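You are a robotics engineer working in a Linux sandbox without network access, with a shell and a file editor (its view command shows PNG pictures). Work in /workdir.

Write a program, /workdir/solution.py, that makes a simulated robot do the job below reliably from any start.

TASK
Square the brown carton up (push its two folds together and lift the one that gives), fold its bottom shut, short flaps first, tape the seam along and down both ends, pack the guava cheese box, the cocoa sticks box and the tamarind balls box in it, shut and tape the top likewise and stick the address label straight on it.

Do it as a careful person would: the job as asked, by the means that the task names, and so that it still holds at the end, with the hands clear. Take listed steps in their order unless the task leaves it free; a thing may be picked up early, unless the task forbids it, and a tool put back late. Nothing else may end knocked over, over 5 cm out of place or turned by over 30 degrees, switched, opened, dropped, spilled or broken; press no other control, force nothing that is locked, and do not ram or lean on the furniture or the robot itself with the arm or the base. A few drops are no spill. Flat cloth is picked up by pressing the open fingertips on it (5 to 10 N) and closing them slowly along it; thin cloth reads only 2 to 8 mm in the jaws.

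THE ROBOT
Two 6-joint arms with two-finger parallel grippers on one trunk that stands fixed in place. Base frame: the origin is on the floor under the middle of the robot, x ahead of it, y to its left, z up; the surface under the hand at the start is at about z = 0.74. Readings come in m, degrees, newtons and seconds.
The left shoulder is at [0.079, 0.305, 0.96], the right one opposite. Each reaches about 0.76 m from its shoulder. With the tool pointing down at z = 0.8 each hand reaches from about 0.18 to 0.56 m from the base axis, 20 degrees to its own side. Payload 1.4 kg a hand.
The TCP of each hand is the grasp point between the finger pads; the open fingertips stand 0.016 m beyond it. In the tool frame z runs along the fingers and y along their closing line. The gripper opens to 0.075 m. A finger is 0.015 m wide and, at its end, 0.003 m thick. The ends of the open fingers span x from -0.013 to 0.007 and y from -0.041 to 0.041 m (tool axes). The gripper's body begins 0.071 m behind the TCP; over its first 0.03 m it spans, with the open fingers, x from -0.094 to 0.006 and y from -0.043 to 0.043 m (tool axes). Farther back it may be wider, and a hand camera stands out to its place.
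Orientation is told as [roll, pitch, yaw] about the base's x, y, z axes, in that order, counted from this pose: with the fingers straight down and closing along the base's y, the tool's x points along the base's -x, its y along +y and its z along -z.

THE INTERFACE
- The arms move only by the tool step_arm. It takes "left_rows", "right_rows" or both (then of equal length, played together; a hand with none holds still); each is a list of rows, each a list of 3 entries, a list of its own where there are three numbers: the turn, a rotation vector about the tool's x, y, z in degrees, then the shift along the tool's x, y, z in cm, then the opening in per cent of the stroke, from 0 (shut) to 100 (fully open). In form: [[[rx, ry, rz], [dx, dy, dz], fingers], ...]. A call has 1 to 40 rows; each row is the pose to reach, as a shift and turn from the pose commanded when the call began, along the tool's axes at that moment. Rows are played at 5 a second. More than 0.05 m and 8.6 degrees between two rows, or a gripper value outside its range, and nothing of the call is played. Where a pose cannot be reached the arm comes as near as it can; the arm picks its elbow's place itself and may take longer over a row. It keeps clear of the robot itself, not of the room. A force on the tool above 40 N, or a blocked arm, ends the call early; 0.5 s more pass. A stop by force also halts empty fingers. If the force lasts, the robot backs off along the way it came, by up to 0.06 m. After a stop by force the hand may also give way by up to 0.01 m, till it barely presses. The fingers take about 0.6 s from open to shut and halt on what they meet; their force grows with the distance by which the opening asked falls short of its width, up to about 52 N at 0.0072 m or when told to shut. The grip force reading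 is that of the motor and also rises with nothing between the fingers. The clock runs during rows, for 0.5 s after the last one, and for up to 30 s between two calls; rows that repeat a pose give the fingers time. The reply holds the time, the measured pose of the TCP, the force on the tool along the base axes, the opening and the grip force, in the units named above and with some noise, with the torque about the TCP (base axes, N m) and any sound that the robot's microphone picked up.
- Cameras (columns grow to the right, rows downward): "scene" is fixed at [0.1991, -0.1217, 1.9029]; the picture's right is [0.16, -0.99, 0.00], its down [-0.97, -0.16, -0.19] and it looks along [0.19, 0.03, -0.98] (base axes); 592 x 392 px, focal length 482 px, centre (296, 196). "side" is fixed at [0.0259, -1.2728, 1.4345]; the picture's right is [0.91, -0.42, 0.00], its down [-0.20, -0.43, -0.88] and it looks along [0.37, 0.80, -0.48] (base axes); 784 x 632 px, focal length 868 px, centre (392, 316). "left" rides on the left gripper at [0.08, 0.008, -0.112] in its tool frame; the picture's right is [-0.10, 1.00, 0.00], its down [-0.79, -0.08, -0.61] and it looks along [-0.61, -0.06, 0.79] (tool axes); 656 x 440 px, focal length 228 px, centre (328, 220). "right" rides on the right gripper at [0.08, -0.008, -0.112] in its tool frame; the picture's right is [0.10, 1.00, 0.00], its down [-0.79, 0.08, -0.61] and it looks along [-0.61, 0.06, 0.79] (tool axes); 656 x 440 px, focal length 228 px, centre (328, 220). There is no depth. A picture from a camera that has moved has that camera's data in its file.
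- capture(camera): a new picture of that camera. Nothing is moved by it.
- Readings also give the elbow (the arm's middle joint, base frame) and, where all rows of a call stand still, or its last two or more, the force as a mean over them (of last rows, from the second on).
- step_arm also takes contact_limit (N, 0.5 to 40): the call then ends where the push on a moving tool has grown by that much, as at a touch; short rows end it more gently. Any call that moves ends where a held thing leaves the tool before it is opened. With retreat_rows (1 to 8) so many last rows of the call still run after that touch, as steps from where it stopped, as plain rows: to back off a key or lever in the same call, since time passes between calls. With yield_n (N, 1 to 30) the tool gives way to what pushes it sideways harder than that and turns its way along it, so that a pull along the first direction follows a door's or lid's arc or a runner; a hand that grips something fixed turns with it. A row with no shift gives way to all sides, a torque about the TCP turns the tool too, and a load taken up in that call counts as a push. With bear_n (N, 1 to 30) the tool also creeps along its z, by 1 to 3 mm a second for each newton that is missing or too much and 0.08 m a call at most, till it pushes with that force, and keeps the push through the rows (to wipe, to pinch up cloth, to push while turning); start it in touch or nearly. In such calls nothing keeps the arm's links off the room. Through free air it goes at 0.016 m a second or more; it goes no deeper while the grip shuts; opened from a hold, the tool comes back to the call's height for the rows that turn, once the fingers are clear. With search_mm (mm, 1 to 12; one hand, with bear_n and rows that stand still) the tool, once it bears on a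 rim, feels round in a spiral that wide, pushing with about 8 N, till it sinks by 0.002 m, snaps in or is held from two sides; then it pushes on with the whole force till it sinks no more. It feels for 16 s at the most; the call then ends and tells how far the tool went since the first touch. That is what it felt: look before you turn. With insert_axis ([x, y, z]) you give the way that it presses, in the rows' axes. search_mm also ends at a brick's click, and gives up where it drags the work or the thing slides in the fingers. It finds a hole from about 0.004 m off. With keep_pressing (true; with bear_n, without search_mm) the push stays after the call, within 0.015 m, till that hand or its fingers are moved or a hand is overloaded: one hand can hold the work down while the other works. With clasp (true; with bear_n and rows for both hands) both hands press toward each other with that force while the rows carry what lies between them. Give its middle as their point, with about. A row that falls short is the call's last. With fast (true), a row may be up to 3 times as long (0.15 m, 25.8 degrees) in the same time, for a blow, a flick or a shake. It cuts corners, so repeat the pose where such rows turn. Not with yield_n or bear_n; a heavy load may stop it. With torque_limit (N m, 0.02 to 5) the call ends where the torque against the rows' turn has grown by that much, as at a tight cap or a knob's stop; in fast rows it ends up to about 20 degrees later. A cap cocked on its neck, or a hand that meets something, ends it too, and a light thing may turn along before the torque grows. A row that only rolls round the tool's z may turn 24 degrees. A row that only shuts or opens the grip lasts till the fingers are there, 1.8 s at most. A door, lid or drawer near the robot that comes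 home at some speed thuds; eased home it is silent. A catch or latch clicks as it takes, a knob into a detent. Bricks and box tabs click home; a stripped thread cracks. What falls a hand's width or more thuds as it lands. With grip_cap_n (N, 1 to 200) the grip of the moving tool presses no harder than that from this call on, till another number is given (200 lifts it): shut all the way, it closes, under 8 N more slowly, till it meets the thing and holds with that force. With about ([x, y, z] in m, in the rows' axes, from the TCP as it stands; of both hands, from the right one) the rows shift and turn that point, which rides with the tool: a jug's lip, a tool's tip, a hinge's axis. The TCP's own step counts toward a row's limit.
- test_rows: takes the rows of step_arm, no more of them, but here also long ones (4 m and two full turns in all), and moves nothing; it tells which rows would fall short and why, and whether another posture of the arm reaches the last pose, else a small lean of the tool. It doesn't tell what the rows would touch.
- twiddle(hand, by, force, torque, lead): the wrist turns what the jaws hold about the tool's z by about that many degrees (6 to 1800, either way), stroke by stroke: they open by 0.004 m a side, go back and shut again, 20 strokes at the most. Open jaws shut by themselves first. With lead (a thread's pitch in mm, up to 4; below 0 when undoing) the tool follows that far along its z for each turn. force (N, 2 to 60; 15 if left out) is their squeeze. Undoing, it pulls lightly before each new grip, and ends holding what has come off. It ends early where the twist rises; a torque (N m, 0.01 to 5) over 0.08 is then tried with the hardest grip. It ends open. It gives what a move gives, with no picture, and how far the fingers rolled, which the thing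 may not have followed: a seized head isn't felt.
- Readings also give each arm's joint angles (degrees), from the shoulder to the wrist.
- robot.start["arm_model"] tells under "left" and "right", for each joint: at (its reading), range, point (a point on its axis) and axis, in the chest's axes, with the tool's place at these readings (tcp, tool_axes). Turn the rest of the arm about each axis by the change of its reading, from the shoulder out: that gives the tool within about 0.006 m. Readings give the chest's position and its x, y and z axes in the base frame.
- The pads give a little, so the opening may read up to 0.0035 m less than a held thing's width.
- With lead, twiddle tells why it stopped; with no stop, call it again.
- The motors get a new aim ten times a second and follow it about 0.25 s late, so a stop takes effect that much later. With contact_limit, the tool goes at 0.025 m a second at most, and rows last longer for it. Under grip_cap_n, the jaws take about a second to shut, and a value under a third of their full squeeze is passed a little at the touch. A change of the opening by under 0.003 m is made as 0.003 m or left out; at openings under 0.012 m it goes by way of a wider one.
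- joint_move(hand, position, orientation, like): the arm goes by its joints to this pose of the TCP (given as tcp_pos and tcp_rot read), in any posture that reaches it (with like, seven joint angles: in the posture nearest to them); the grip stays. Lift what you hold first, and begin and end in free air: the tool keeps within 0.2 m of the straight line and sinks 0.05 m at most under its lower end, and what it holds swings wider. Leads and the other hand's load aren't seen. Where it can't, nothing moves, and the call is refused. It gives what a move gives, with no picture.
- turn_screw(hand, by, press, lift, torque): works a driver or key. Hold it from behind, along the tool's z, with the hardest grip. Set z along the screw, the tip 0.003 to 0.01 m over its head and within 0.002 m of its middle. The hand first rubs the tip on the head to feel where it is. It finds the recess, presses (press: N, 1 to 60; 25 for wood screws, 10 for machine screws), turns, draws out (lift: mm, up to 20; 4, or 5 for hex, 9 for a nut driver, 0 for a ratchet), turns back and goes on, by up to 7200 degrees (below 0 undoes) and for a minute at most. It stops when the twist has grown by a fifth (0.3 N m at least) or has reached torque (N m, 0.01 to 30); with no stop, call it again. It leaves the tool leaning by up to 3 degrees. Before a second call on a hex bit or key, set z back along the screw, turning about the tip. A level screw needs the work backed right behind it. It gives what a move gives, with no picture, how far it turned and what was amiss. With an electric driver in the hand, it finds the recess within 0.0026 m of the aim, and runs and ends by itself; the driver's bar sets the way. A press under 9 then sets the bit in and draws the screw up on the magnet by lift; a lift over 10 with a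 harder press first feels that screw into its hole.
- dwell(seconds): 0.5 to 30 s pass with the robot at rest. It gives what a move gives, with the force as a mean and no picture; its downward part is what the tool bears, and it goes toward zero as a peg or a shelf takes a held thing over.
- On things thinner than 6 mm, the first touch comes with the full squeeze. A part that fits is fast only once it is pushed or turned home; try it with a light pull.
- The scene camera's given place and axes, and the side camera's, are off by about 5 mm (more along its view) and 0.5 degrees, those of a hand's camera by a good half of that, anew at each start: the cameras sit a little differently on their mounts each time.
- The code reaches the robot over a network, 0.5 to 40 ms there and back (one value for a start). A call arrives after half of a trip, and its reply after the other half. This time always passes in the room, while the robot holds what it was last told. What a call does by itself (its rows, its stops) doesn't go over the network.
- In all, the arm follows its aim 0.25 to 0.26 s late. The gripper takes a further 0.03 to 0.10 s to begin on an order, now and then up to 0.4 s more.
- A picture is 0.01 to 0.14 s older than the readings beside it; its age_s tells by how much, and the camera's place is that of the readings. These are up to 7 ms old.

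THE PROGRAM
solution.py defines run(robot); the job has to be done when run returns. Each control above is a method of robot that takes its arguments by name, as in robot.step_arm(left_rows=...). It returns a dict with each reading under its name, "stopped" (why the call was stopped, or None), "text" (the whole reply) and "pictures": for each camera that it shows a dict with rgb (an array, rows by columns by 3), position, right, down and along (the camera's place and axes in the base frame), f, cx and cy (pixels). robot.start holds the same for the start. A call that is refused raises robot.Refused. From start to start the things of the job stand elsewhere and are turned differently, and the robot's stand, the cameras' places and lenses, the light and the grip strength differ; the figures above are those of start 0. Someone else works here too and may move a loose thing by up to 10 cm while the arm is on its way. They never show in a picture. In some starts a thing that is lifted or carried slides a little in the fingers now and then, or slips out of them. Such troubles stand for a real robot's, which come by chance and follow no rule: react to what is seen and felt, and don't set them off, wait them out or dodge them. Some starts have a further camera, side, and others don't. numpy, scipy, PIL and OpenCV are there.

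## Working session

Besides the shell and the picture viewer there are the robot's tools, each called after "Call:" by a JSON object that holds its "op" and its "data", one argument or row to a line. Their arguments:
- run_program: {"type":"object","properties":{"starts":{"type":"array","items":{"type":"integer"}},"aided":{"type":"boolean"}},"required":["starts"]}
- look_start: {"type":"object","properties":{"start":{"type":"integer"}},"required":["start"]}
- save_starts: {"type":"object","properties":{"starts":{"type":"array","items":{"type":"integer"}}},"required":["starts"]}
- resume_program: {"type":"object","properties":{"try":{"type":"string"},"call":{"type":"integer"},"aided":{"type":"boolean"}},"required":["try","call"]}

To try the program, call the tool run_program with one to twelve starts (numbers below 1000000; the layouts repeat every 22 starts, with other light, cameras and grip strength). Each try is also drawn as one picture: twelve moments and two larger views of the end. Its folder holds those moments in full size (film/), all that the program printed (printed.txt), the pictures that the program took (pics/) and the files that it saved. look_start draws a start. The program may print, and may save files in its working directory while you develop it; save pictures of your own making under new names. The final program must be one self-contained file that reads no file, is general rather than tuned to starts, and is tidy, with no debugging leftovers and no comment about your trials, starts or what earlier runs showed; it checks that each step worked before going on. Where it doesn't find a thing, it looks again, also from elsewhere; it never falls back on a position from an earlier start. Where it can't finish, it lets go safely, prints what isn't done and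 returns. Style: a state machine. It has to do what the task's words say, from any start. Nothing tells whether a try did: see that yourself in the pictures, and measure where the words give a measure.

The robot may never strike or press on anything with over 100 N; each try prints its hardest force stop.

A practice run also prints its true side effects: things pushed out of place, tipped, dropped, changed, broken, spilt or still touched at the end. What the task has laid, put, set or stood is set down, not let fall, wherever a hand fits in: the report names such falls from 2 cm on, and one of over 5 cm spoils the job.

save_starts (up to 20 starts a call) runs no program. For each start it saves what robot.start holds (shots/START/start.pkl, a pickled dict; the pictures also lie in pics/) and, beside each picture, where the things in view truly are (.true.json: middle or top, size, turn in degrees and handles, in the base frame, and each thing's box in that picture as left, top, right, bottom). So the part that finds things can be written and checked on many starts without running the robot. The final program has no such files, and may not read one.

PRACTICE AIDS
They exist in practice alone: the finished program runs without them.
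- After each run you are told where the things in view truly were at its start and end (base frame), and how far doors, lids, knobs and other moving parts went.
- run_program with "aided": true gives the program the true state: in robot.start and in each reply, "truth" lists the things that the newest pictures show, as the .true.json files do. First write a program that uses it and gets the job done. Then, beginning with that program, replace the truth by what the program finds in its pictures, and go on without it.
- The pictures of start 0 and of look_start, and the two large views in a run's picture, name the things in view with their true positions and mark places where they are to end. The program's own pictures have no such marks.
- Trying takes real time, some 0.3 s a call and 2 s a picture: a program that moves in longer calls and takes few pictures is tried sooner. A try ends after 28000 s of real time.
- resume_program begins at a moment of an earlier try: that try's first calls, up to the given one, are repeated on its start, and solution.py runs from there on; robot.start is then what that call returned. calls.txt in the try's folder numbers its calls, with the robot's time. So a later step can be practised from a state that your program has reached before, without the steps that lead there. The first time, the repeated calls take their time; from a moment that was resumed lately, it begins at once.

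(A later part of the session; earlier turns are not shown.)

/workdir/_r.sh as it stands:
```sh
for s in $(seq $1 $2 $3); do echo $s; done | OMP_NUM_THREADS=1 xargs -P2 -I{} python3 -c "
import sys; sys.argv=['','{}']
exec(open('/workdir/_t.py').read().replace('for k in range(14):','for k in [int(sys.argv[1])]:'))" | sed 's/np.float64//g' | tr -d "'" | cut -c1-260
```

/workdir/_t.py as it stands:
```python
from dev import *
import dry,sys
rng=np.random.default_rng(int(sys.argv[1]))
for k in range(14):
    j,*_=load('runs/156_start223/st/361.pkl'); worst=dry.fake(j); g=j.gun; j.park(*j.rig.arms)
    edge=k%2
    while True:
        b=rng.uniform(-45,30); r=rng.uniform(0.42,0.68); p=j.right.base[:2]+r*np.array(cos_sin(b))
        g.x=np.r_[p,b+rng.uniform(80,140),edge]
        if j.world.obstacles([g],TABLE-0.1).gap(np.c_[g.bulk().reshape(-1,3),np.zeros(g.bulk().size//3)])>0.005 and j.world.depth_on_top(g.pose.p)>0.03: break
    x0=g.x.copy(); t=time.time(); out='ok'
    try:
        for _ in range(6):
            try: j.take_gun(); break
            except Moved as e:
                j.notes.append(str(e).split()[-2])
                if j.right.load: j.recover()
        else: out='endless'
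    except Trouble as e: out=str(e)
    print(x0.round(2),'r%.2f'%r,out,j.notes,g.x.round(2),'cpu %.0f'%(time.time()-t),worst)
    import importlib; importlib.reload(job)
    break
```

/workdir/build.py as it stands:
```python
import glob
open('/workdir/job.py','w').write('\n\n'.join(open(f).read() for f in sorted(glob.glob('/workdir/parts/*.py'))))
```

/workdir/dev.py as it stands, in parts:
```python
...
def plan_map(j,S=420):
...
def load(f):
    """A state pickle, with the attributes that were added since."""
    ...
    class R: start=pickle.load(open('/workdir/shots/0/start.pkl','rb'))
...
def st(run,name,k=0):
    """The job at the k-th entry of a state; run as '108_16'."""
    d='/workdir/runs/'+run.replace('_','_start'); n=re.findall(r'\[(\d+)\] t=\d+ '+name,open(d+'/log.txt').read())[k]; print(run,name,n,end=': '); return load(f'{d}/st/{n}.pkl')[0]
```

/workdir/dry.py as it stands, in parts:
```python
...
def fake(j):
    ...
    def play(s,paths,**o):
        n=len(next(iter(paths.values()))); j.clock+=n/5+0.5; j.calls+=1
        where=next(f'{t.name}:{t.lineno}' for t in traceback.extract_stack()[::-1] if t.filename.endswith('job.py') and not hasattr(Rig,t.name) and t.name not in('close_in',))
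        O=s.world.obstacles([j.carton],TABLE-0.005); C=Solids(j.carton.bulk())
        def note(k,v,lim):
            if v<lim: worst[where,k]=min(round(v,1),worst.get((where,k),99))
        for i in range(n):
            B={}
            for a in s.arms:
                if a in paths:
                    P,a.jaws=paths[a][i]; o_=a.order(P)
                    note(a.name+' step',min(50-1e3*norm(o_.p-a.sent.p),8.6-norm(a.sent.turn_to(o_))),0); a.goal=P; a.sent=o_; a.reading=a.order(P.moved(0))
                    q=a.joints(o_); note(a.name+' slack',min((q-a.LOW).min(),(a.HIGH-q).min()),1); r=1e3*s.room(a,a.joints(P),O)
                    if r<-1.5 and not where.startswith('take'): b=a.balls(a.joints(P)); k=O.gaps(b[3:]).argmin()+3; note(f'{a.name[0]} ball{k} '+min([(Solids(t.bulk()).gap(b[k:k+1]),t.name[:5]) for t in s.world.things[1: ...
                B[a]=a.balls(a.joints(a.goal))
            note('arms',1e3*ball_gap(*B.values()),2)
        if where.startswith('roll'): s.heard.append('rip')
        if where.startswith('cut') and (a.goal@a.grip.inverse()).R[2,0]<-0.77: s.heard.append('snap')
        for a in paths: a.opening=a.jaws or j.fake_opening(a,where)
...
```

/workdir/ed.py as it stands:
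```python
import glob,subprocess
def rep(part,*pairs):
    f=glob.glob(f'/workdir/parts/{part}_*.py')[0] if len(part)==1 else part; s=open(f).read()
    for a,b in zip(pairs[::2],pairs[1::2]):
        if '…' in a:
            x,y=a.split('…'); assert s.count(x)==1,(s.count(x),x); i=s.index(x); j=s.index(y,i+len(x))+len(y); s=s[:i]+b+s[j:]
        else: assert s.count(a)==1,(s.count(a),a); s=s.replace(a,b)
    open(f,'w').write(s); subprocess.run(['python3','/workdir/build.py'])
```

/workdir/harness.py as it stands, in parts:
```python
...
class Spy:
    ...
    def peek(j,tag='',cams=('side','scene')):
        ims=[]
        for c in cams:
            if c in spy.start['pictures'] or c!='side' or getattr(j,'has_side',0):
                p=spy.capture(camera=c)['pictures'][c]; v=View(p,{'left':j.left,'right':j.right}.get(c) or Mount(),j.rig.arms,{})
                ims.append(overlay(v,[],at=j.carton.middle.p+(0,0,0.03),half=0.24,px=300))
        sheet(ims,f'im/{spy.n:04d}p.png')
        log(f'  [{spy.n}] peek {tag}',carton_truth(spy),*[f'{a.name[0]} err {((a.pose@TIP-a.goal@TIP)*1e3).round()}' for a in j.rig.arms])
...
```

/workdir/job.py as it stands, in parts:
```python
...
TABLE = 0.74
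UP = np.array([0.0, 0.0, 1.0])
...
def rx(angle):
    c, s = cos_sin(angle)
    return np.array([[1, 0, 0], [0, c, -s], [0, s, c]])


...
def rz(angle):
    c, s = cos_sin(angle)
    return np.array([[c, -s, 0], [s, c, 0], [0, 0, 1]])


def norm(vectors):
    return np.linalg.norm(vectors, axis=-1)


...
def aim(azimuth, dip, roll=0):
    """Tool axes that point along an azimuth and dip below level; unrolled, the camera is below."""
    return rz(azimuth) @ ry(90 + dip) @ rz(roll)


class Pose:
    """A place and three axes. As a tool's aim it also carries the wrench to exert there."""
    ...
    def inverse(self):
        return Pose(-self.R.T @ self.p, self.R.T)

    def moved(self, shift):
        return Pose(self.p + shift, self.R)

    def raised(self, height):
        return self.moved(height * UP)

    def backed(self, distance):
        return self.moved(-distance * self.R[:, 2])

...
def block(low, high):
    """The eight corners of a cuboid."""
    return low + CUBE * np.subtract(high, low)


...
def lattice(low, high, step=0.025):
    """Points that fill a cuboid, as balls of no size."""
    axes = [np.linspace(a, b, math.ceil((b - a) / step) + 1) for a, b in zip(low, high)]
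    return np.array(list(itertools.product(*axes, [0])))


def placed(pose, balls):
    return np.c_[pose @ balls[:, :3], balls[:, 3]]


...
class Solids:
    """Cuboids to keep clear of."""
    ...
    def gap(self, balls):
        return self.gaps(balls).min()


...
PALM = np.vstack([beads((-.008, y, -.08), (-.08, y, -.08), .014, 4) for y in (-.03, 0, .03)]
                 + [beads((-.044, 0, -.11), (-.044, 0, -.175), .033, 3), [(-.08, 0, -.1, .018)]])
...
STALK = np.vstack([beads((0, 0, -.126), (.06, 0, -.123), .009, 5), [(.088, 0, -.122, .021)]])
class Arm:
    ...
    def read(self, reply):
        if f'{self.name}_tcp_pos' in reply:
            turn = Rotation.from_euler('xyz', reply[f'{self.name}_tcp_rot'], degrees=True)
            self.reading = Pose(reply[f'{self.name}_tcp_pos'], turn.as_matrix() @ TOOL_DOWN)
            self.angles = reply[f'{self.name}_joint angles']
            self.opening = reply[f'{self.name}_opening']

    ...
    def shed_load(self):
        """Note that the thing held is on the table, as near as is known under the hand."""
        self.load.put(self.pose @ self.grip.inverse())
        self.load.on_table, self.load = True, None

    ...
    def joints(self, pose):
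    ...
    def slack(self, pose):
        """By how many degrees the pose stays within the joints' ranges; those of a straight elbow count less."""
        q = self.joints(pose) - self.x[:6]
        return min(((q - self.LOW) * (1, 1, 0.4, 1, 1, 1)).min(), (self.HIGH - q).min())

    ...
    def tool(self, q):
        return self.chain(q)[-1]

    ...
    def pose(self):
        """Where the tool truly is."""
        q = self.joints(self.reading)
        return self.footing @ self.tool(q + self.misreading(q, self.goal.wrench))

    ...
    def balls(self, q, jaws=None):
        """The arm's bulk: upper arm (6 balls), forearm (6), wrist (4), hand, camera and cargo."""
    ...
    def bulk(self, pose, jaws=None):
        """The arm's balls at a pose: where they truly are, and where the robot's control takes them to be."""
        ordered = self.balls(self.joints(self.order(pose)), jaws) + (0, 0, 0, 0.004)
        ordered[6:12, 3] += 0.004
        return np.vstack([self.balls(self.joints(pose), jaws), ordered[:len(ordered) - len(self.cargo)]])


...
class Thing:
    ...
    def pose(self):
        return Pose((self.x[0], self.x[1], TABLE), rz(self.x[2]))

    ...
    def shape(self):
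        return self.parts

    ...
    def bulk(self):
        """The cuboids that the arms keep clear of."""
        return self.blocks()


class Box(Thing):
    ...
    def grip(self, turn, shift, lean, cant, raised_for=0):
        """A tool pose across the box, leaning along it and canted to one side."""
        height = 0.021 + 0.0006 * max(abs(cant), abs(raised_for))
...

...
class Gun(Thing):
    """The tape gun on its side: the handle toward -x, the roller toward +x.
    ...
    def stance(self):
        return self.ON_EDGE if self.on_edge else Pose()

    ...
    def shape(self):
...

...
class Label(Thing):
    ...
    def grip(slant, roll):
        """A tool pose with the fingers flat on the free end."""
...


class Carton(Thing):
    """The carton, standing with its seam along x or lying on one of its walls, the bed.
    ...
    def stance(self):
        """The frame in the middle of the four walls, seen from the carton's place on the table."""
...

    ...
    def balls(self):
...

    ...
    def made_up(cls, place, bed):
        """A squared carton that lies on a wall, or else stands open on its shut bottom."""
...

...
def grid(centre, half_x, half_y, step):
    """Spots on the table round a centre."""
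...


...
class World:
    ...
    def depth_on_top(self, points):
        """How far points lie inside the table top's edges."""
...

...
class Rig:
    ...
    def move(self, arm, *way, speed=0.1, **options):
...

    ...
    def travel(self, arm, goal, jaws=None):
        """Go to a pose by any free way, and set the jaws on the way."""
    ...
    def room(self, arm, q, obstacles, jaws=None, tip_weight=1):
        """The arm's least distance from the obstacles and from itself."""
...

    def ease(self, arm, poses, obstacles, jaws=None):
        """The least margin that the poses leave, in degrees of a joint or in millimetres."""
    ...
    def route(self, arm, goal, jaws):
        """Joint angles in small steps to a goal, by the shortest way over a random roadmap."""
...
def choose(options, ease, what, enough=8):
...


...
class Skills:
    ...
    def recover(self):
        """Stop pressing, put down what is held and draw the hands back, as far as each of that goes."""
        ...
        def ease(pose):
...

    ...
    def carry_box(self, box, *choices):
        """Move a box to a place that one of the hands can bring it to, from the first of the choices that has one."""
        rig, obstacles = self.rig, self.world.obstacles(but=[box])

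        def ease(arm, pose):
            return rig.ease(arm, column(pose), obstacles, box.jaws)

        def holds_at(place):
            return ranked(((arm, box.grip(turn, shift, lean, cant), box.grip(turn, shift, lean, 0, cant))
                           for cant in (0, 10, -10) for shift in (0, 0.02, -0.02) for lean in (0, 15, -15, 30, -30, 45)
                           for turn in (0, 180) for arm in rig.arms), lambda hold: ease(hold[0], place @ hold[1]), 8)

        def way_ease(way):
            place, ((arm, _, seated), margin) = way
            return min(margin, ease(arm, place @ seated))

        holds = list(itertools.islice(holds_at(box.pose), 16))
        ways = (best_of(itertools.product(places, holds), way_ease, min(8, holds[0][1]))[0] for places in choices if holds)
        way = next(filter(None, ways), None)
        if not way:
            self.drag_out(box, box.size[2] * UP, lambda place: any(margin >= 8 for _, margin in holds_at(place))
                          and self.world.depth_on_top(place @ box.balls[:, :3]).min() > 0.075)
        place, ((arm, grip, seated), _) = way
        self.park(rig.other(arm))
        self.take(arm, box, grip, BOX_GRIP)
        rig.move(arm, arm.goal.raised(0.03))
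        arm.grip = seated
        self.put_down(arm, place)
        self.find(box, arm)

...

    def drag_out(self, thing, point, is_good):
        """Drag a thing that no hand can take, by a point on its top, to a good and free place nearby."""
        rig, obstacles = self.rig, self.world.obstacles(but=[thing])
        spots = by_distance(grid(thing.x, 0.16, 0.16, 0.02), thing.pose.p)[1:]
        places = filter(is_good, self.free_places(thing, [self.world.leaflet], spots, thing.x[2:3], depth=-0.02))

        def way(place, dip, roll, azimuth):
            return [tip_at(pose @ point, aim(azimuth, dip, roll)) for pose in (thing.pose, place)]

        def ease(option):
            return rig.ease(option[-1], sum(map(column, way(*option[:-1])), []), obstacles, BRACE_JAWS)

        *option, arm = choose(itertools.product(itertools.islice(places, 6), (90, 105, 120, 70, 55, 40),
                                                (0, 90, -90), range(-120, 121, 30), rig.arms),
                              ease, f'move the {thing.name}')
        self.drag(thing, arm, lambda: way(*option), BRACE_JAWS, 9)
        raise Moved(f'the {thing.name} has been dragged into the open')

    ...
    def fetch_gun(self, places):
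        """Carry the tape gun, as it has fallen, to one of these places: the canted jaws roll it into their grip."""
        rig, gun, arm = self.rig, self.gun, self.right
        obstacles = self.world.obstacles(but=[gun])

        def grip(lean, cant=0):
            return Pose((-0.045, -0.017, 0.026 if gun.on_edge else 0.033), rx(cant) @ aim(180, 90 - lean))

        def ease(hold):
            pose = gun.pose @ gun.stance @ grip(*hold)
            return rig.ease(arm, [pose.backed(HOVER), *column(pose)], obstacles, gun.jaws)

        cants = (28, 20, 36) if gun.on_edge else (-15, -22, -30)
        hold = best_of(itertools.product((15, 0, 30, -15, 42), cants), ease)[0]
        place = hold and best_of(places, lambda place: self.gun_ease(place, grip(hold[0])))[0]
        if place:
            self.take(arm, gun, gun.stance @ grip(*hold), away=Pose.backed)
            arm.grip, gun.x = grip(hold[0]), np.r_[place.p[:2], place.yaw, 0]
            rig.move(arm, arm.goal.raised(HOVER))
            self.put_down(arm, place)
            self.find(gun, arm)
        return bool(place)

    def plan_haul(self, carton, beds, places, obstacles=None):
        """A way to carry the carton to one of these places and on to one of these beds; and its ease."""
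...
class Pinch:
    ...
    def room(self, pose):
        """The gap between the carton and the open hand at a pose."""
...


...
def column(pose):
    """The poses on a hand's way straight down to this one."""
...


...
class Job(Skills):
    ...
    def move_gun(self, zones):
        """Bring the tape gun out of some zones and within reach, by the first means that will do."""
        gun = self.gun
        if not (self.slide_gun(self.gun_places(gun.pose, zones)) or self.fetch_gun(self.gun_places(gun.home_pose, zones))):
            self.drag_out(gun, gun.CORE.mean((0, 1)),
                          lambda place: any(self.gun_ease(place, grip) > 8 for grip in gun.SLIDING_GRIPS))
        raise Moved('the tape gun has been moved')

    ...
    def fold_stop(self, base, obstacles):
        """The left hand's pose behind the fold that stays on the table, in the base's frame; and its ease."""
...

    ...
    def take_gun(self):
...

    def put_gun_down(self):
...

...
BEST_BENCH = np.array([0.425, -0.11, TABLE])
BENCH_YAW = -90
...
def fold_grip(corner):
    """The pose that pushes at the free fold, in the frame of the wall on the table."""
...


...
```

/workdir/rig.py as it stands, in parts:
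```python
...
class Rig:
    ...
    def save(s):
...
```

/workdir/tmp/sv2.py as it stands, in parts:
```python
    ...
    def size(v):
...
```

```bash
cd /workdir && python3 - <<'E'
from ed import rep
rep('g',"(15, 0, 30, -15, 42)","(15, 0, 30, -15)",
'''    def drag_out(self, thing, point, is_good):
        """Drag a thing that no hand can take, by a point on its top, to a good and free place nearby."""
        rig, obstacles = self.rig, self.world.obstacles(but=[thing])
''','''    def drag_out(self, thing, is_good):
        """Drag a thing that no hand can take, by its top, to a good and free place nearby."""
        rig, obstacles, parts = self.rig, self.world.obstacles(but=[thing]), thing.shape()
        point = np.r_[parts[-1].mean(0)[:2], parts[..., 2].max()]
''',
"self.drag_out(box, box.size[2] * UP, lambda","self.drag_out(box, lambda")
rep('h',"self.drag_out(gun, gun.CORE.mean((0, 1)),\n                          lambda","self.drag_out(gun, lambda")
E
bash _r.sh 28 2 40; python3 - <<'E'
from dev import *
for l in (-15,0,15,30):
  for c in (0,28,-30):
    P=Pose((-0.045,-0.017,0.028),rx(c)@aim(180,90-l)); g=Gun(); print(l,c,'%.0f'%(1e3*Solids(g.pose.inverse()@g.bulk()).gap(placed(P,np.vstack([PALM,STALK])))),end=' | ')
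E
./R 156_start223 361 "put the tape gun down" "stand it on its bottom"; sed -i 's/"step"/"fails":3,"step"/' cfg.json
```

```text
[ 0.38 -0.59 57.18  0.  ] r0.43 ok [] [ 0.38 -0.59 57.18  0.  ] cpu 0 {}
[ 0.53 -0.54 58.22  0.  ] r0.53 ok [slide_gun, 0cm,0, fetch_gun, been] [ 0.49 -0.48 49.08  0.  ] cpu 2 {(fetch_gun:1603, r ball68 x0.5): (-3.9)}
[ 0.54 -0.61 69.65  0.  ] r0.57 ok [slide_gun, 0cm,0, fetch_gun, been] [ 0.49 -0.48 49.08  0.  ] cpu 2 {(fetch_gun:1603, r ball68 x0.5): (-15.7)}
[  0.67  -0.07 132.31   0.  ] r0.65 there is no way to move the tape gun [slide_gun, 0cm,0, fetch_gun, drag_out] [  0.67  -0.07 132.31   0.  ] cpu 1 {}
[  0.51  -0.57 102.18   0.  ] r0.52 ok [slide_gun, 0cm,0, fetch_gun, been] [ 0.49 -0.48 49.08  0.  ] cpu 2 {(fetch_gun:1603, r ball68 x0.5): (-9.6)}
[  0.54  -0.37 114.65   0.  ] r0.48 ok [slide_gun, 0cm,0, fetch_gun, been] [ 0.49 -0.48 49.08  0.  ] cpu 2 {(fetch_gun:1603, r ball68 x0.5): (-3.9)}
[  0.65  -0.2  146.26   0.  ] r0.60 there is no way to move the tape gun [slide_gun, 0cm,0, fetch_gun, drag_out] [  0.65  -0.2  146.26   0.  ] cpu 1 {}
-15 0 26 | -15 28 23 | -15 -30 23 | 0 0 49 | 0 28 46 | 0 -30 40 | 15 0 42 | 15 28 36 | 15 -30 24 | 30 0 13 | 30 28 5 | 30 -30 6 | /workdir/runs/156_start223/st/361.pkl
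```

Call:
{"op": "resume_program", "data": {
  "try": "156_start223",
  "call": 361,
  "aided": true
}}

```text
start 223: the program ran to its end; ended at 658 s after 52 calls; force stops 0; side effects: parcel gun on the floor; picture: runs/159_start223/film.png
truly, at the start (base frame, m): brown carton middle [0.505, -0.149, 0.742], turned -78.0 degrees; guava cheese box middle [0.475, 0.258, 0.756], turned -82.0 degrees; brown carton inside top [0.461, -0.158, 0.813], turned -78.0 degrees; cocoa sticks box middle [0.666, 0.059, 0.758], turned -1.0 degrees; tamarind balls box middle [0.498, 0.073, 0.759], turned -19.0 degrees; address label middle [0.684, 0.173, 0.815], turned -79.0 degrees; brown carton left bottom flap middle [0.417, -0.132, 0.748], turned to 0.0 degrees (shut 90.0, open 0.0); brown carton front bottom flap middle [0.421, -0.167, 0.742], turned to 0.0 degrees (shut 90.0, open 0.0); brown carton left wall middle [0.498, -0.114, 0.748], turned to 2.0 degrees (shut 90.0, open 0.0); brown carton back bottom flap middle [0.451, -0.304, 0.751], turned to 0.0 degrees (shut 90.0, open 0.0); brown carton right bottom flap middle [0.462, -0.337, 0.744], turned to -0.0 degrees (shut 90.0, open 0.0); brown carton left top flap middle [0.578, -0.097, 0.748], turned to 0.0 degrees (shut 90.0, open 0.0); brown carton back wall middle [0.535, -0.285, 0.751], turned to 178.0 degrees (shut 90.0, open 0.0); brown carton front top flap middle [0.589, -0.13, 0.742], turned to 0.0 degrees (shut 90.0, open 0.0); brown carton right wall middle [0.543, -0.32, 0.744], turned to 2.0 degrees (shut 90.0, open 0.0); brown carton back top flap middle [0.619, -0.267, 0.751], turned to 0.0 degrees (shut 90.0, open 0.0)
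truly, at the end (base frame, m): brown carton middle [0.36, -0.121, 0.861], turned -87.0 degrees; guava cheese box middle [0.475, 0.258, 0.756], turned -82.0 degrees; brown carton inside top [0.432, -0.118, 0.906], turned -87.0 degrees; cocoa sticks box middle [0.513, 0.139, 0.758], turned 30.0 degrees; tamarind balls box middle [0.39, 0.136, 0.759], turned -91.0 degrees; address label middle [0.684, 0.173, 0.815], turned -79.0 degrees; brown carton right bottom flap middle [0.435, -0.189, 0.908], turned to 90.0 degrees (shut 90.0, open 0.0); brown carton right wall middle [0.437, -0.225, 0.861], turned to 89.9 degrees (shut 90.0, open 0.0)
truly, parts that move: brown carton left bottom flap turns from 90 (shut) to 0 (open) degrees: 0 at the start, 0 to 90 on the way, 90 at the end; brown carton front bottom flap turns from 90 (shut) to 0 (open) degrees: 0 at the start, 0 to 90.3 on the way, 90.3 at the end; brown carton left wall turns from 90 (shut) to 0 (open) degrees: 2 at the start, 2 to 89.9 on the way, 89.9 at the end; brown carton back bottom flap turns from 90 (shut) to 0 (open) degrees: 0 at the start, 0 to 90.3 on the way, 90.3 at the end; brown carton right bottom flap turns from 90 (shut) to 0 (open) degrees: -0 at the start, -0 to 90 on the way, 90 at the end; brown carton left top flap turns from 90 (shut) to 0 (open) degrees: 0 at the start, 0 to 0 on the way, 0 at the end; brown carton back wall turns from 90 (shut) to 0 (open) degrees: 178 at the start, 90.1 to 178 on the way, 90.1 at the end; brown carton front top flap turns from 90 (shut) to 0 (open) degrees: 0 at the start, -0.9 to 0 on the way, -0.9 at the end
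```

```bash
cd /workdir && ./G | head -40
```

```text
== runs/159_start223
[361] t=557 put the tape gun down
 [363] tape LOST .00 [.662 -.194] 135.0 | [.713 -.2 123]
 [370] tape LOST .00 [.662 -.194] 135.0 | [.713 -.2 123]
 TROUBLE: the tape gun is not to be seen ['put_gun_down:2424', 'find:1369']
 [374] peek trouble None -87.0 w_ b _ _ 90 _ top _ _ _ _ l err [-1 -4 -2] r err [1 1 -2]
While trying to put the tape gun down: the tape gun is not to be seen.
[374] t=576 put the tape gun down
 [376] tape LOST .00 [.662 -.194] 135.0 | [.713 -.2 123]
 [383] tape LOST .00 [.662 -.194] 135.0 | [.713 -.2 123]
 TROUBLE: the tape gun is not to be seen ['put_gun_down:2424', 'find:1369']
 [387] peek trouble None -87.0 w_ b _ _ 90 _ top _ _ _ _ l err [-5 1 -4] r err [-2 0 -2]
While trying to put the tape gun down: the tape gun is not to be seen.
[387] t=601 put the tape gun down
 [389] tape LOST .00 [.662 -.194] 135.0 | [.713 -.2 123]
 [396] tape LOST .00 [.662 -.194] 135.0 | [.713 -.2 123]
 TROUBLE: the tape gun is not to be seen ['put_gun_down:2424', 'find:1369']
 [400] peek trouble None -87.0 w_ b _ _ 90 _ top _ _ _ _ l err [-2 0 -1] r err [-1 -2 -1]
While trying to put the tape gun down: the tape gun is not to be seen.
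[400] t=626 put the tape gun down
 [402] tape LOST .00 [.662 -.194] 135.0 | [.713 -.2 123]
 [409] tape LOST .00 [.662 -.194] 135.0 | [.713 -.2 123]
 TROUBLE: the tape gun is not to be seen ['put_gun_down:2424', 'find:1369']
 [413] peek trouble None -87.0 w_ b _ _ 90 _ top _ _ _ _ l err [-3 1 -2] r err [-3 -0 -3]
[413] t=652 end, real 149 cpu 42
```

View /workdir/runs/159_start223/film.png

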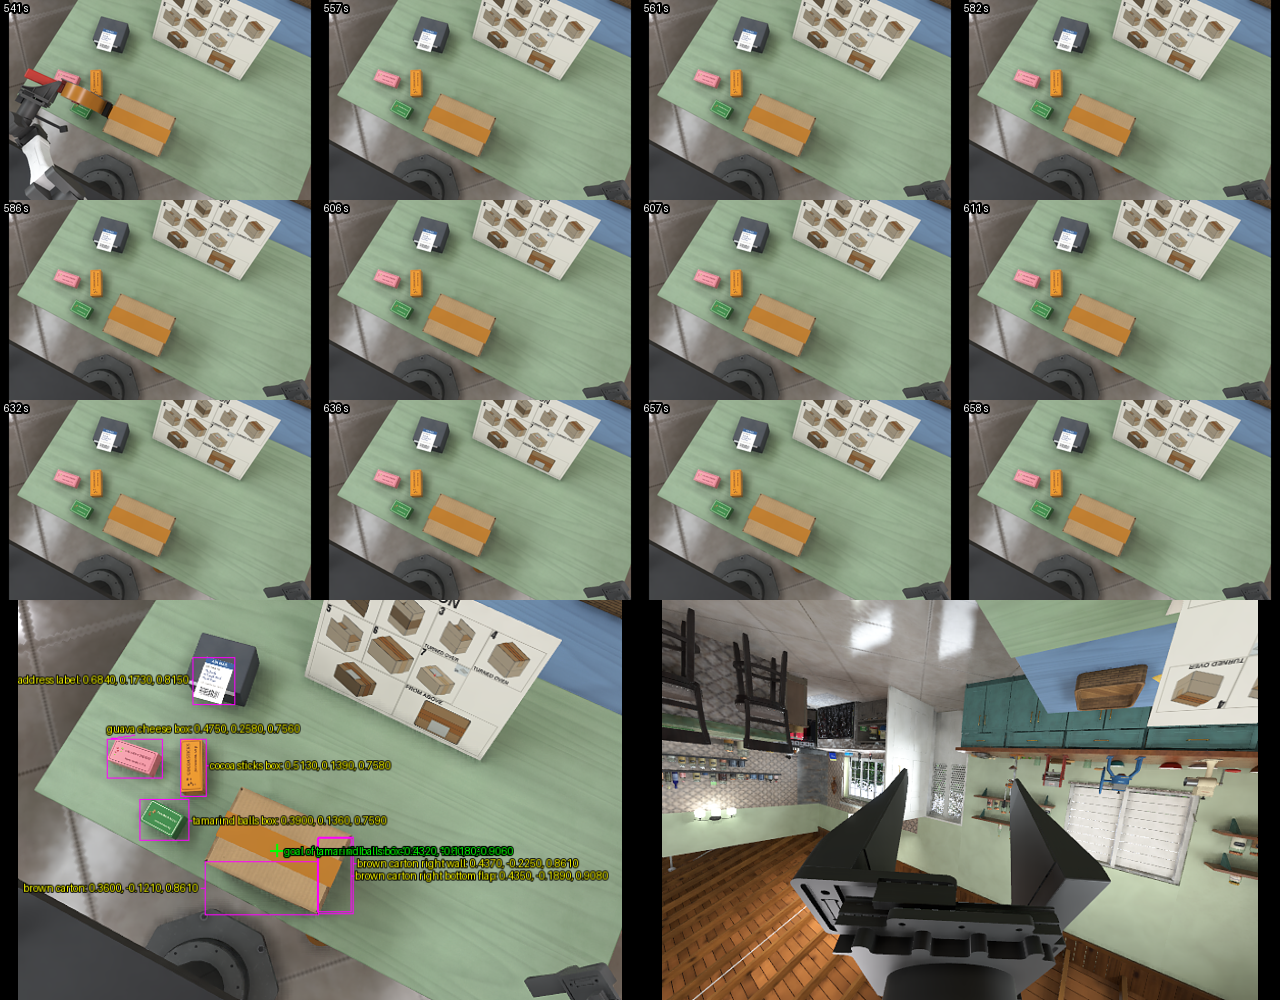

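```bash
cd /workdir && sed -n 352,364p runs/159_start223/calls.txt; sed -n 358,364p runs/156_start223/calls.txt; ls runs/159_start223/film runs/159_start223/pics | head -30
```

```text
352 541.1 s step_arm
353 544.5 s step_arm
354 551.6 s step_arm
355 551.7 s capture
356 551.9 s capture
357 551.9 s capture
358 552.0 s capture
359 554.2 s step_arm
360 555.7 s step_arm
361 557.1 s joint_move
362 557.3 s capture
363 557.4 s capture
364 561.0 s capture
358 548.6 s capture
359 550.8 s step_arm
360 553.1 s step_arm
361 553.9 s joint_move
362 553.9 s capture
363 554.0 s capture
364 555.9 s capture
runs/159_start223/film:
00_541s.png
01_557s.png
02_561s.png
03_582s.png
04_586s.png
05_606s.png
06_607s.png
07_611s.png
08_632s.png
09_636s.png
10_657s.png
11_658s.png

runs/159_start223/pics:
405_scene.json
405_scene.png
406_right.json
406_right.png
407_scene.json
407_scene.png
409_left.json
409_left.png
412_right.json
412_right.png
414_side.json
414_side.png
415_scene.json
415_scene.png
416_left.json
```

```bash
cd /workdir && cat > exp.py <<'E'
from dev import *
def run(j,log,save):
    rig,a,g=j.rig,j.right,j.gun
    goal=(g.pose@a.grip).raised(0.03)
    job.RANDOM=np.random.default_rng(0)
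    Q=rig.route(a,a.joints(goal),0); a.trim=np.zeros(6); start=a.goal
    for n in (40,47,54,33):
        if not a.load:
            for _ in range(4):
                try: j.take_gun(); break
                except Moved as e: log('again',e)
            rig.move(a,a.goal.raised(0.07)); rig.travel(a,start)
        rig.move(a,*[a.tool(q) for q in Q[:n]],speed=0.2); a.shed_load(); rig.grip(a,0.075)
        j.recover(); log('dropped at',n,g.x)
        for _ in range(4):
            try: j.put_gun_down(); break
            except Moved as e: log('again',e); j.peek('',('side','scene'))
            except Trouble as e: log('TROUBLE',e,[f'{t.name}:{t.lineno}' for t in traceback.extract_tb(e.__traceback__)[1:]]); j.peek('',('side','scene','right')); j.recover()
        log('now',g.x); save('put the tape gun down')
import traceback
E
EXP=1 STEP="fetch_gun:1" ./R 156_start223 353
```

```text
/workdir/runs/156_start223/st/353.pkl
```

Call:
{"op": "resume_program", "data": {
  "try": "156_start223",
  "call": 353,
  "aided": true
}}

```text
start 223: the program ran to its end; ended at 622 s after 57 calls; force stops 0; side effects: none; picture: runs/160_start223/film.png
truly, at the start (base frame, m): brown carton middle [0.505, -0.149, 0.742], turned -78.0 degrees; guava cheese box middle [0.475, 0.258, 0.756], turned -82.0 degrees; brown carton inside top [0.461, -0.158, 0.813], turned -78.0 degrees; cocoa sticks box middle [0.666, 0.059, 0.758], turned -1.0 degrees; tamarind balls box middle [0.498, 0.073, 0.759], turned -19.0 degrees; address label middle [0.684, 0.173, 0.815], turned -79.0 degrees; brown carton left bottom flap middle [0.417, -0.132, 0.748], turned to 0.0 degrees (shut 90.0, open 0.0); brown carton front bottom flap middle [0.421, -0.167, 0.742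], turned to 0.0 degrees (shut 90.0, open 0.0); brown carton left wall middle [0.498, -0.114, 0.748], turned to 2.0 degrees (shut 90.0, open 0.0); brown carton back bottom flap middle [0.451, -0.304, 0.751], turned to 0.0 degrees (shut 90.0, open 0.0); brown carton right bottom flap middle [0.462, -0.337, 0.744], turned to -0.0 degrees (shut 90.0, open 0.0); brown carton left top flap middle [0.578, -0.097, 0.748], turned to 0.0 degrees (shut 90.0, open 0.0); brown carton back wall middle [0.535, -0.285, 0.751], turned to 178.0 degrees (shut 90.0, open 0.0); brown carton front top flap middle [0.589, -0.13, 0.742], turned to 0.0 degrees (shut 90.0, open 0.0); brown carton right wall middle [0.543, -0.32, 0.744], turned to 2.0 degrees (shut 90.0, open 0.0); brown carton back top flap middle [0.619, -0.267, 0.751], turned to 0.0 degrees (shut 90.0, open 0.0)
truly, at the end (base frame, m): brown carton middle [0.36, -0.121, 0.861], turned -87.0 degrees; guava cheese box middle [0.475, 0.258, 0.756], turned -82.0 degrees; brown carton inside top [0.432, -0.118, 0.906], turned -87.0 degrees; cocoa sticks box middle [0.513, 0.139, 0.758], turned 30.0 degrees; tamarind balls box middle [0.39, 0.136, 0.759], turned -91.0 degrees; address label middle [0.684, 0.173, 0.815], turned -79.0 degrees; brown carton right bottom flap middle [0.435, -0.189, 0.908], turned to 90.0 degrees (shut 90.0, open 0.0)
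truly, parts that move: brown carton left bottom flap turns from 90 (shut) to 0 (open) degrees: 0 at the start, 0 to 90 on the way, 90 at the end; brown carton front bottom flap turns from 90 (shut) to 0 (open) degrees: 0 at the start, 0 to 90.3 on the way, 90.3 at the end; brown carton left wall turns from 90 (shut) to 0 (open) degrees: 2 at the start, 2 to 89.9 on the way, 89.9 at the end; brown carton back bottom flap turns from 90 (shut) to 0 (open) degrees: 0 at the start, 0 to 90.3 on the way, 90.3 at the end; brown carton right bottom flap turns from 90 (shut) to 0 (open) degrees: -0 at the start, -0 to 90 on the way, 90 at the end; brown carton left top flap turns from 90 (shut) to 0 (open) degrees: 0 at the start, 0 to 0 on the way, 0 at the end; brown carton back wall turns from 90 (shut) to 0 (open) degrees: 178 at the start, 90.1 to 178 on the way, 90.1 at the end; brown carton front top flap turns from 90 (shut) to 0 (open) degrees: 0 at the start, -0.9 to 0 on the way, -0.9 at the end
```

```bash
cd /workdir && X=peek N=80 ./G; ls runs/160*/im | grep png | tr '\n' ' '
```

```text
== runs/160_start223
dropped at 40 [.655 -.237 128.648 0]
 [358] tape .72 [.723 -.269] 120.2 | [.419 .129 -86]
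 [362] tape .64 [.724 -.27] 120.3 | [.726 -.272 120]
 [368] eye tape 7 mm 1 deg gone .01
 [379] tape .78 [.492 -.481] 54.5 | [.493 -.484 54]
again the tape gun has been moved
now [.492 -.481 54.491 0]
 [384] tape .81 [.493 -.481] 54.1 | [.493 -.484 54]
dropped at 47 [.641 -.301 116.823 0]
 [398] tape .70 [.73 -.35] 137.7 | [.493 -.484 54]
TROUBLE there is no way to move the tape gun ['put_gun_down:2426', 'move_gun:1964', 'drag_out:1548', 'choose:1293']
TROUBLE there is no way to move the tape gun ['put_gun_down:2426', 'move_gun:1964', 'drag_out:1548', 'choose:1293']
TROUBLE there is no way to move the tape gun ['put_gun_down:2426', 'move_gun:1964', 'drag_out:1548', 'choose:1293']
TROUBLE there is no way to move the tape gun ['put_gun_down:2426', 'move_gun:1964', 'drag_out:1548', 'choose:1293']
now [.73 -.35 137.69 1]
tertools.islice(places, 6), (90, 105, 120, 70, 55, 40),
 ~~~~~~^^^^^^^^^^^^^^^^^^^^^^^^^^^^^^^^^^^^^^^^^^^^^^^^^^^^^^^^^^^^^^^^^^^^^^^^^^^
 (0, 90, -90), range(-120, 121, 30), rig.arms),
 ^^^^^^^^^^^^^^^^^^^^^^^^^^^^^^^^^^^^^^^^^^^^^^
 ease, f'move the {thing.name}')
 ^^^^^^^^^^^^^^^^^^^^^^^^^^^^^^^
 File "/workdir/job.py", line 1293, in choose
 raise Trouble(f'there is no way to {what}')
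job.Trouble: there is no way to move the tape gun
0358.png 0362.png 0368e.png 0371p.png 0379.png 0381p.png 0384.png 0398.png 0401p.png 0404p.png 0407p.png 0410p.png 
```

```bash
cd /workdir && cat > _t2.py <<'E'
from dev import *
for f,x in (('runs/156_start223/st/361.pkl',(0.73,-0.35,137.7,1)),('runs/156_start223/st/361.pkl',(0.65,-0.2,146,0))):
    j,*_=load(f); rig=j.rig; g=j.gun; g.x=np.array(x); O=j.world.obstacles([g]); print(x); a=j.right
    for flip in (0,180):
      for sh in (-0.045,-0.065):
        for tilt in (20,28,36) if x[3] else (-22,-30):
            row=[]
            for lean in (0,15,30,38,45,55):
                P=g.pose@g.stance@Pose((sh,-0.017,0.026 if x[3] else 0.033),rx(tilt)@aim(180,90-lean,flip)); way=[P.backed(0.07),*column(P)]
                row.append('%4.0f/%3.0f/%3.0f'%(min(map(a.slack,way)),1e3*min(rig.room(a,a.joints(p),O,0.05) for p in way),1e3*Solids(g.bulk()).gap(a.balls(a.joints(P),0.05)[16:])))
            print(' ',flip,sh,tilt,*row)
E
python3 _t2.py
```

```text
(0.73, -0.35, 137.7, 1)
  0 -0.045 20   -4/  3/-10   -4/ 10/-13   -4/ 16/ -0   -4/ 14/-11    6/ 14/-28   11/ 14/-37
  0 -0.045 28   -4/  8/ -2   -4/ 19/-11   -4/ 16/ -6   -4/ 15/ -7   -4/ 14/-30    8/ 14/-37
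  0 -0.045 36   -4/ 13/  6   -4/ 18/-15   -4/ 16/-10   -4/ 15/ -7   -4/ 15/-25    0/ 15/-37
  0 -0.065 20   -4/ -1/ -4   -4/  5/-14   -4/ 12/ -0   -4/  9/ -3   -4/  7/-26    5/  7/-26
  0 -0.065 28   -4/  4/  3   -4/ 14/-14   -4/ 11/ -8   -4/  9/ -3   -4/  8/-22   -3/  7/-26
  0 -0.065 36   -4/  8/ 11   -4/ 12/-10   -4/ 10/ -8   -4/  9/-12   -4/  9/-17   -4/  9/-34
  180 -0.045 20   -4/ 18/ -7    4/ 15/ -7   12/ 14/-16   13/ 14/-25   13/ 14/-22   12/ 14/-36
  180 -0.045 28  -15/ 17/-14   -4/ 15/ -7    8/ 14/-16   10/ 14/-24   11/ 14/-23   11/ 14/-37
  180 -0.045 36  -21/ 16/-13   -4/ 15/ -7   -4/ 15/-14    5/ 15/-22    8/ 15/-24    9/ 15/-36
  180 -0.065 20   -5/ 13/ -4   -4/  9/  2    6/  7/-19    8/  7/-22    9/  7/-25    8/  7/-31
  180 -0.065 28  -16/ 12/-11   -4/  9/ -3   -1/  7/-16    5/  7/-22    6/  7/-24    6/  7/-31
  180 -0.065 36  -22/  9/ -9   -4/  9/-13   -4/  8/ -9   -4/  8/-20    0/  8/-24    2/  8/-31
(0.65, -0.2, 146, 0)
  0 -0.045 -22   -4/-16/-17   -4/  6/ -6    1/  4/  6   10/ -2/ -5   15/ -5/-22   19/-11/-39
  0 -0.045 -30   -4/ -9/-11   -4/  5/ -2   10/ -5/  3   15/-10/ -7   18/-11/-23   22/-28/-39
  0 -0.065 -22   -4/-17/-11   -4/  5/-12   -4/  9/  6    5/ 10/ -5   11/ 11/-22   16/ -1/-26
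  0 -0.065 -30   -4/-10/-15   -4/  4/ -6    4/  7/  6   11/  6/ -7   15/  5/-23   19/-18/-26
  180 -0.045 -22  -18/  7/-12  -11/  8/-15   -8/  1/-20   -8/-23/-21   -8/-39/-22  -10/-54/-28
  180 -0.045 -30  -19/  5/-11  -11/  5/-13   -6/-17/-22   -5/-40/-22   -5/-39/-23   -6/-47/-31
  180 -0.065 -22  -19/  6/-11  -13/  8/-16   -9/  6/-22   -9/-13/-24   -9/-31/-25  -11/-52/-29
  180 -0.065 -30  -20/  5/ -4  -12/  5/-17   -7/ -7/-22   -6/-27/-24   -6/-39/-24   -7/-46/-31
```

```bash
cd /workdir && cat > _t2.py <<'E'
from dev import *
j,*_=load('runs/156_start223/st/353.pkl'); rig=j.rig; a=j.right; g=j.gun
def report(Q):
    for q in Q[::max(len(Q)//9,1)]:
        P=a.tool(q)@a.grip.inverse(); b=placed(P,g.balls)
        print('   ',P.p.round(2),'tilt %.0f'%np.degrees(np.arccos(P.R[2,2])),'low %.0f'%(100*((b[:,2]-b[:,3]).min()-TABLE)),'carton %.0f'%(100*Solids(j.carton.bulk()).gap(b)),end=';')
    print()
for h in (0.03,0.1,0.15,0.2):
    goal=(g.pose@a.grip).raised(h); print(h,a.slack(goal).round()); report(rig.route(a,a.joints(goal),0))
E
python3 _t2.py
```

```text
0.03 12.0
    [0.46 0.1  1.12] tilt 90 low 21 carton 10;    [0.53 0.05 1.07] tilt 85 low 17 carton 5;    [ 0.59 -0.03  1.03] tilt 79 low 13 carton 3;    [ 0.63 -0.11  0.98] tilt 71 low 10 carton 6;    [ 0.65 -0.2   0.93] tilt 63 low 7 carton 6;    [ 0.64 -0.29  0.89] tilt 53 low 5 carton 7;    [ 0.62 -0.36  0.84] tilt 42 low 4 carton 9;    [ 0.58 -0.43  0.81] tilt 30 low 4 carton 12;    [ 0.54 -0.49  0.79] tilt 18 low 3 carton 18;    [ 0.49 -0.54  0.77] tilt 6 low 3 carton 23;
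0.1 12.0
    [0.45 0.1  1.12] tilt 90 low 21 carton 11;    [0.53 0.06 1.09] tilt 85 low 19 carton 7;    [ 0.59 -0.    1.05] tilt 79 low 16 carton 4;    [ 0.63 -0.07  1.02] tilt 72 low 14 carton 6;    [ 0.65 -0.16  0.97] tilt 63 low 11 carton 7;    [ 0.65 -0.25  0.93] tilt 53 low 10 carton 6;    [ 0.63 -0.33  0.89] tilt 42 low 9 carton 7;    [ 0.59 -0.41  0.87] tilt 30 low 10 carton 11;    [ 0.55 -0.47  0.85] tilt 19 low 10 carton 16;    [ 0.5  -0.53  0.84] tilt 7 low 10 carton 22;
0.15 5.0
    [0.45 0.1  1.12] tilt 90 low 21 carton 11;    [0.53 0.06 1.08] tilt 85 low 18 carton 7;    [ 0.59 -0.01  1.05] tilt 79 low 15 carton 4;    [ 0.63 -0.08  1.01] tilt 71 low 13 carton 6;    [ 0.65 -0.16  0.97] tilt 63 low 12 carton 7;    [ 0.66 -0.24  0.95] tilt 54 low 12 carton 7;    [ 0.65 -0.32  0.92] tilt 44 low 13 carton 8;    [ 0.62 -0.39  0.91] tilt 33 low 14 carton 11;    [ 0.57 -0.46  0.9 ] tilt 22 low 14 carton 16;    [ 0.52 -0.52  0.89] tilt 9 low 14 carton 21;
0.2 -17.0
    [0.45 0.1  1.12] tilt 90 low 21 carton 11;    [0.53 0.05 1.09] tilt 84 low 19 carton 6;    [ 0.59 -0.02  1.06] tilt 77 low 16 carton 3;    [ 0.63 -0.1   1.02] tilt 69 low 14 carton 5;    [ 0.64 -0.18  0.99] tilt 60 low 13 carton 7;    [ 0.64 -0.27  0.96] tilt 50 low 13 carton 6;    [ 0.62 -0.35  0.95] tilt 40 low 14 carton 8;    [ 0.58 -0.42  0.94] tilt 29 low 16 carton 11;    [ 0.54 -0.48  0.93] tilt 17 low 18 carton 17;    [ 0.5  -0.54  0.94] tilt 6 low 19 carton 23;
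```

```bash
cd /workdir && cat > _t2.py <<'E'
from dev import *
j,*_=load('runs/156_start212/st/47.pkl'); self=j
rig, world, carton = self.rig, self.world, self.carton
standing = world.obstacles([carton, self.gun, *world.boxes], floor=TABLE - 0.1)
box = lattice((-0.11, -0.1, 0), (0.11, 0.1, 0.15))
outside = fold_grip(2).moved((0.02, 0, 0.004))
swing = [outside, outside.backed(0.04), fold_grip(70), fold_grip(140)]
def places(turns, weights=1):
    options = itertools.product(grid(BEST_BENCH - (0.03, 0.04, 0), 0.07, 0.11, 0.01), turns)
    options = sorted(options, key=lambda option: norm(np.r_[(option[0] - BEST_BENCH) * weights, option[1] / 400]))
    return (Pose(spot, rz(BENCH_YAW + turn)) for spot, turn in options)
def room(place, points):
    return min(1000 * standing.gap(placed(place, points)) - 12, 1000 * world.depth_on_top(place.p) - 90)
self.bench = choose(places([0], (3, 1, 1)), lambda place: min(room(place, box), 1000 * place.p[0] - 390),'')
print('bench',self.bench.p,room(self.bench,box),'feeder',world.feeder.x)
R=[]
for place in places([5,1,-3, -7, -11, -15, -19,-23,-27]):
    t=[1000*standing.gap(placed(place,lattice((-0.235, -0.125, 0), (0.25, 0.125, 0.07))))-12,1000 * world.depth_on_top(place.p) - 90]
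    if min(t)<-12: continue
    t+=[self.fold_stop(place, standing)[1] - 4, rig.ease(self.right, [place @ pose for pose in swing], standing, 0),1000 * world.depth_on_top(place @ outside.p) - 20]
    if min(t)<-12: continue
    R.append((min(t),place,t))
R.sort(key=lambda r:-r[0])
for m,place,t in R[:25]: print(place.p[:2],round(place.yaw),np.round(t,1),round(self.plan_haul(Carton.made_up(place, Carton.FRONT), [None], [self.bench], standing)[1],1))
j.zones=[R[0][1]@block((-0.235, -0.125, 0), (0.25, 0.125, 0.07)),j.bench@block((-0.11, -0.1, 0), (0.11, 0.1, 0.15))]
Image.fromarray(plan_map(j,700)).save('tmp/a.png')
E
python3 _t2.py
```

```text
bench [ 0.425 -0.19   0.74 ] 14.051536158705858 feeder [ 0.579  0.025 36.872]
[ 0.335 -0.06 ] -89 [ 21.4  65.   33.1  23.2 139.8] 0
[ 0.325 -0.07 ] -89 [ 20.7  55.   33.8  22.2 129.8] 0
[ 0.325 -0.06 ] -89 [ 20.7  55.   34.1  24.1 129.8] 0
[ 0.325 -0.05 ] -89 [ 20.7  55.   34.5  25.9 129.8] 0
[ 0.325 -0.04 ] -89 [ 20.7  55.   34.8  27.8 129.8] 0
[ 0.335 -0.04 ] -89 [ 20.6  65.   33.7  26.9 139.8] 0
[ 0.325 -0.08 ] -89 [ 20.7  55.   33.4  20.4 129.8] 0
[ 0.335 -0.07 ] -89 [ 20.   65.   32.7  21.3 139.8] 0
[ 0.335 -0.08 ] -89 [ 20.6  65.   32.4  19.5 139.8] 0
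[ 0.335 -0.05 ] -89 [ 19.4  65.   33.4  25.  139.8] 0
[ 0.325 -0.09 ] -89 [ 20.7  55.   33.   18.5 129.8] 0
[ 0.335 -0.05 ] -93 [ 18.5  65.   31.3  30.1 120.5] 0
[ 0.335 -0.09 ] -89 [ 21.1  65.   31.9  17.6 139.8] 0
[ 0.335 -0.04 ] -93 [ 16.7  65.   31.6  31.7 120.5] 0
[ 0.325 -0.1  ] -89 [ 20.7  55.   32.5  16.7 129.8] 0
[ 0.335 -0.06 ] -85 [ 16.3  65.   35.1  17.9 159.1] 0
[ 0.335 -0.05 ] -85 [ 16.3  65.   35.4  19.7 159.1] 0
[ 0.335 -0.04 ] -85 [ 16.3  65.   35.7  21.5 159.1] 0
[ 0.335 -0.07 ] -93 [ 16.1  65.   30.7  26.2 120.5] 0
[ 0.335 -0.07 ] -85 [ 16.3  65.   34.7  16.1 159.1] 0
[ 0.335 -0.1  ] -93 [ 16.   65.   29.4  20.5 120.5] 0
[ 0.335 -0.06 ] -93 [ 15.8  65.   31.   28.1 120.5] 0
[ 0.335 -0.1  ] -89 [ 20.4  65.   31.5  15.7 139.8] 0
[ 0.335 -0.08 ] -93 [ 15.6  65.   30.3  24.3 120.5] 0
[ 0.325 -0.11 ] -89 [ 20.7  55.   32.   14.8 129.8] 0
```

View /workdir/tmp/a.png

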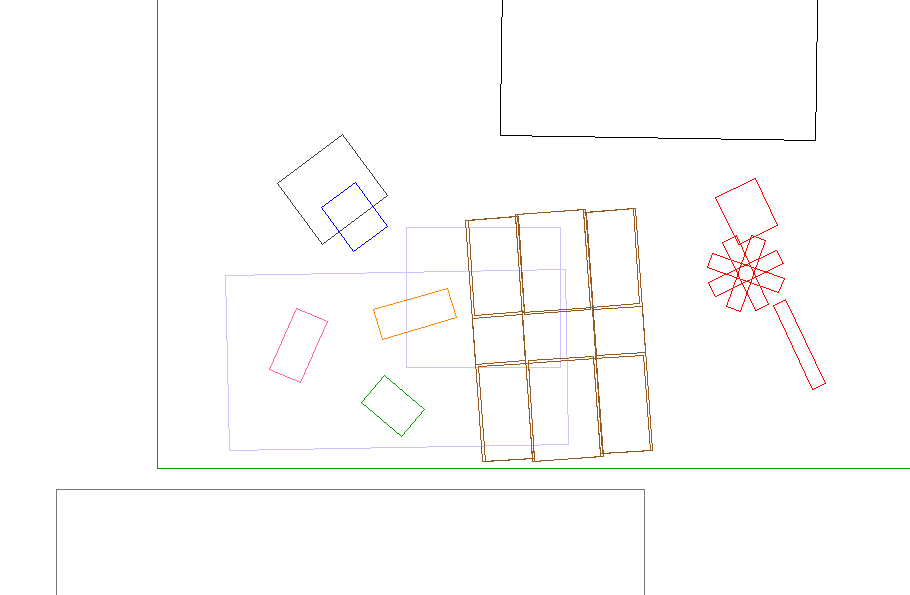

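```bash
cd /workdir && python3 - <<'E'
s=open('_t2.py').read()
s=s[:s.index('R.sort')]+'''
R=[r for r in R if r[0]>-7 and r[1].p[0]>0.34]
print(len(R))
out=[]
for m,place,t in R:
    c=Carton.made_up(place, Carton.FRONT)
    h=self.plan_haul(c, [None], [self.bench], standing)[1]
    out.append((min(h,m),h,place,t))
out.sort(key=lambda o:-o[1])
for m,h,place,t in out[:12]: print(place.p[:2],round(place.yaw),np.round(t,1),round(h,1))
for y in (-0.17,-0.18,-0.19,-0.2,-0.21):
  for x in (0.405,0.425,0.445):
    b=Pose((x,y,TABLE),rz(-90))
    if room(b,box)>0: print(x,y,round(room(b,box)),max((round(min(m,self.plan_haul(Carton.made_up(place, Carton.FRONT), [None], [b], standing)[1]),1),*place.p[:2].round(3),round(place.yaw)) for m,place,t in R if m>0 and place.p[0]>0.35))
'''
open('_t3.py','w').write(s)
E
time timeout 550 python3 _t3.py | sed 's/np.float64//g'; grep -h -A1 "lay out" runs/147_start102/log.txt | head; python3 -c "
from dev import *
for r in ('147_102',):
    j=st(r,'make room'); print(j.bench.p,j.squaring_place.p,j.squaring_place.yaw,j.world.feeder.x,j.label.x)
j=load('runs/156_start212/st/47.pkl')[0]; print(j.world.feeder.x,j.label.x)"
```

```text
bench [ 0.425 -0.19   0.74 ] 14.051536158705858 feeder [ 0.579  0.025 36.872]
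259
[ 0.415 -0.26 ] -113 [ -6.8 145.   -4.    8.1 107.1] 9.0
[ 0.395 -0.26 ] -117 [ -2.5 125.   -4.   14.1  69.6] 8.8
[ 0.405 -0.26 ] -117 [ -1.5 135.   -4.   14.1  79.6] 8.1
[ 0.405 -0.25 ] -117 [ -6.2 135.   -4.   16.3  79.6] 7.4
[ 0.375 -0.24 ] -113 [ -5.7 105.    8.8  13.6  67.1] 7.4
[ 0.385 -0.25 ] -109 [ -6.6 115.   10.3   6.   95.1] 7.4
[ 0.395 -0.25 ] -113 [ -6.  125.    0.8  11.1  87.1] 7.4
[ 0.405 -0.26 ] -105 [ -5.3 135.    9.   -5.3 133.5] 7.4
[ 0.385 -0.25 ] -113 [ -6.8 115.    6.4  11.3  77.1] 7.4
[ 0.415 -0.26 ] -109 [ -5.9 145.    0.3   1.4 125.1] 7.4
[ 0.405 -0.26 ] -109 [ -6.8 135.    3.6   2.2 115.1] 7.4
[ 0.375 -0.25 ] -113 [ -0.9 105.    8.3  11.5  67.1] 7.4
0.405 -0.17 8 ((8.0), (0.355), (-0.25), -117)
0.405 -0.18 14 ((8.0), (0.355), (-0.25), -117)
0.425 -0.18 4 ((8.0), (0.355), (-0.25), -117)
0.445 -0.18 5 ((3.1), (0.375), (-0.26), -113)
0.405 -0.19 21 ((8.0), (0.355), (-0.25), -117)
0.425 -0.19 14 ((7.4), (0.365), (-0.26), -113)
0.445 -0.19 15 ((1.9), (0.375), (-0.26), -117)
0.405 -0.2 30 ((8.0), (0.355), (-0.25), -117)
0.425 -0.2 24 ((5.8), (0.365), (-0.26), -113)
0.445 -0.2 24 ((1.9), (0.375), (-0.26), -117)
0.405 -0.21 39 ((8.0), (0.355), (-0.25), -117)
0.425 -0.21 34 ((4.0), (0.375), (-0.26), -113)
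0.445 -0.21 34 ((1.9), (0.375), (-0.26), -117)
[47] t=79 lay out the work
[47] t=79 make room
147_102 make room 47: [ 0.415 -0.18   0.74 ] [ 0.385 -0.26   0.74 ] -109.0 [ 0.579  0.025 37.364] [ 0.544 -0.002 36.526]
[ 0.579  0.025 36.872] [ 0.544 -0.003 36.204]
real	4m13.690s
user	4m13.816s
sys	0m0.028s
```

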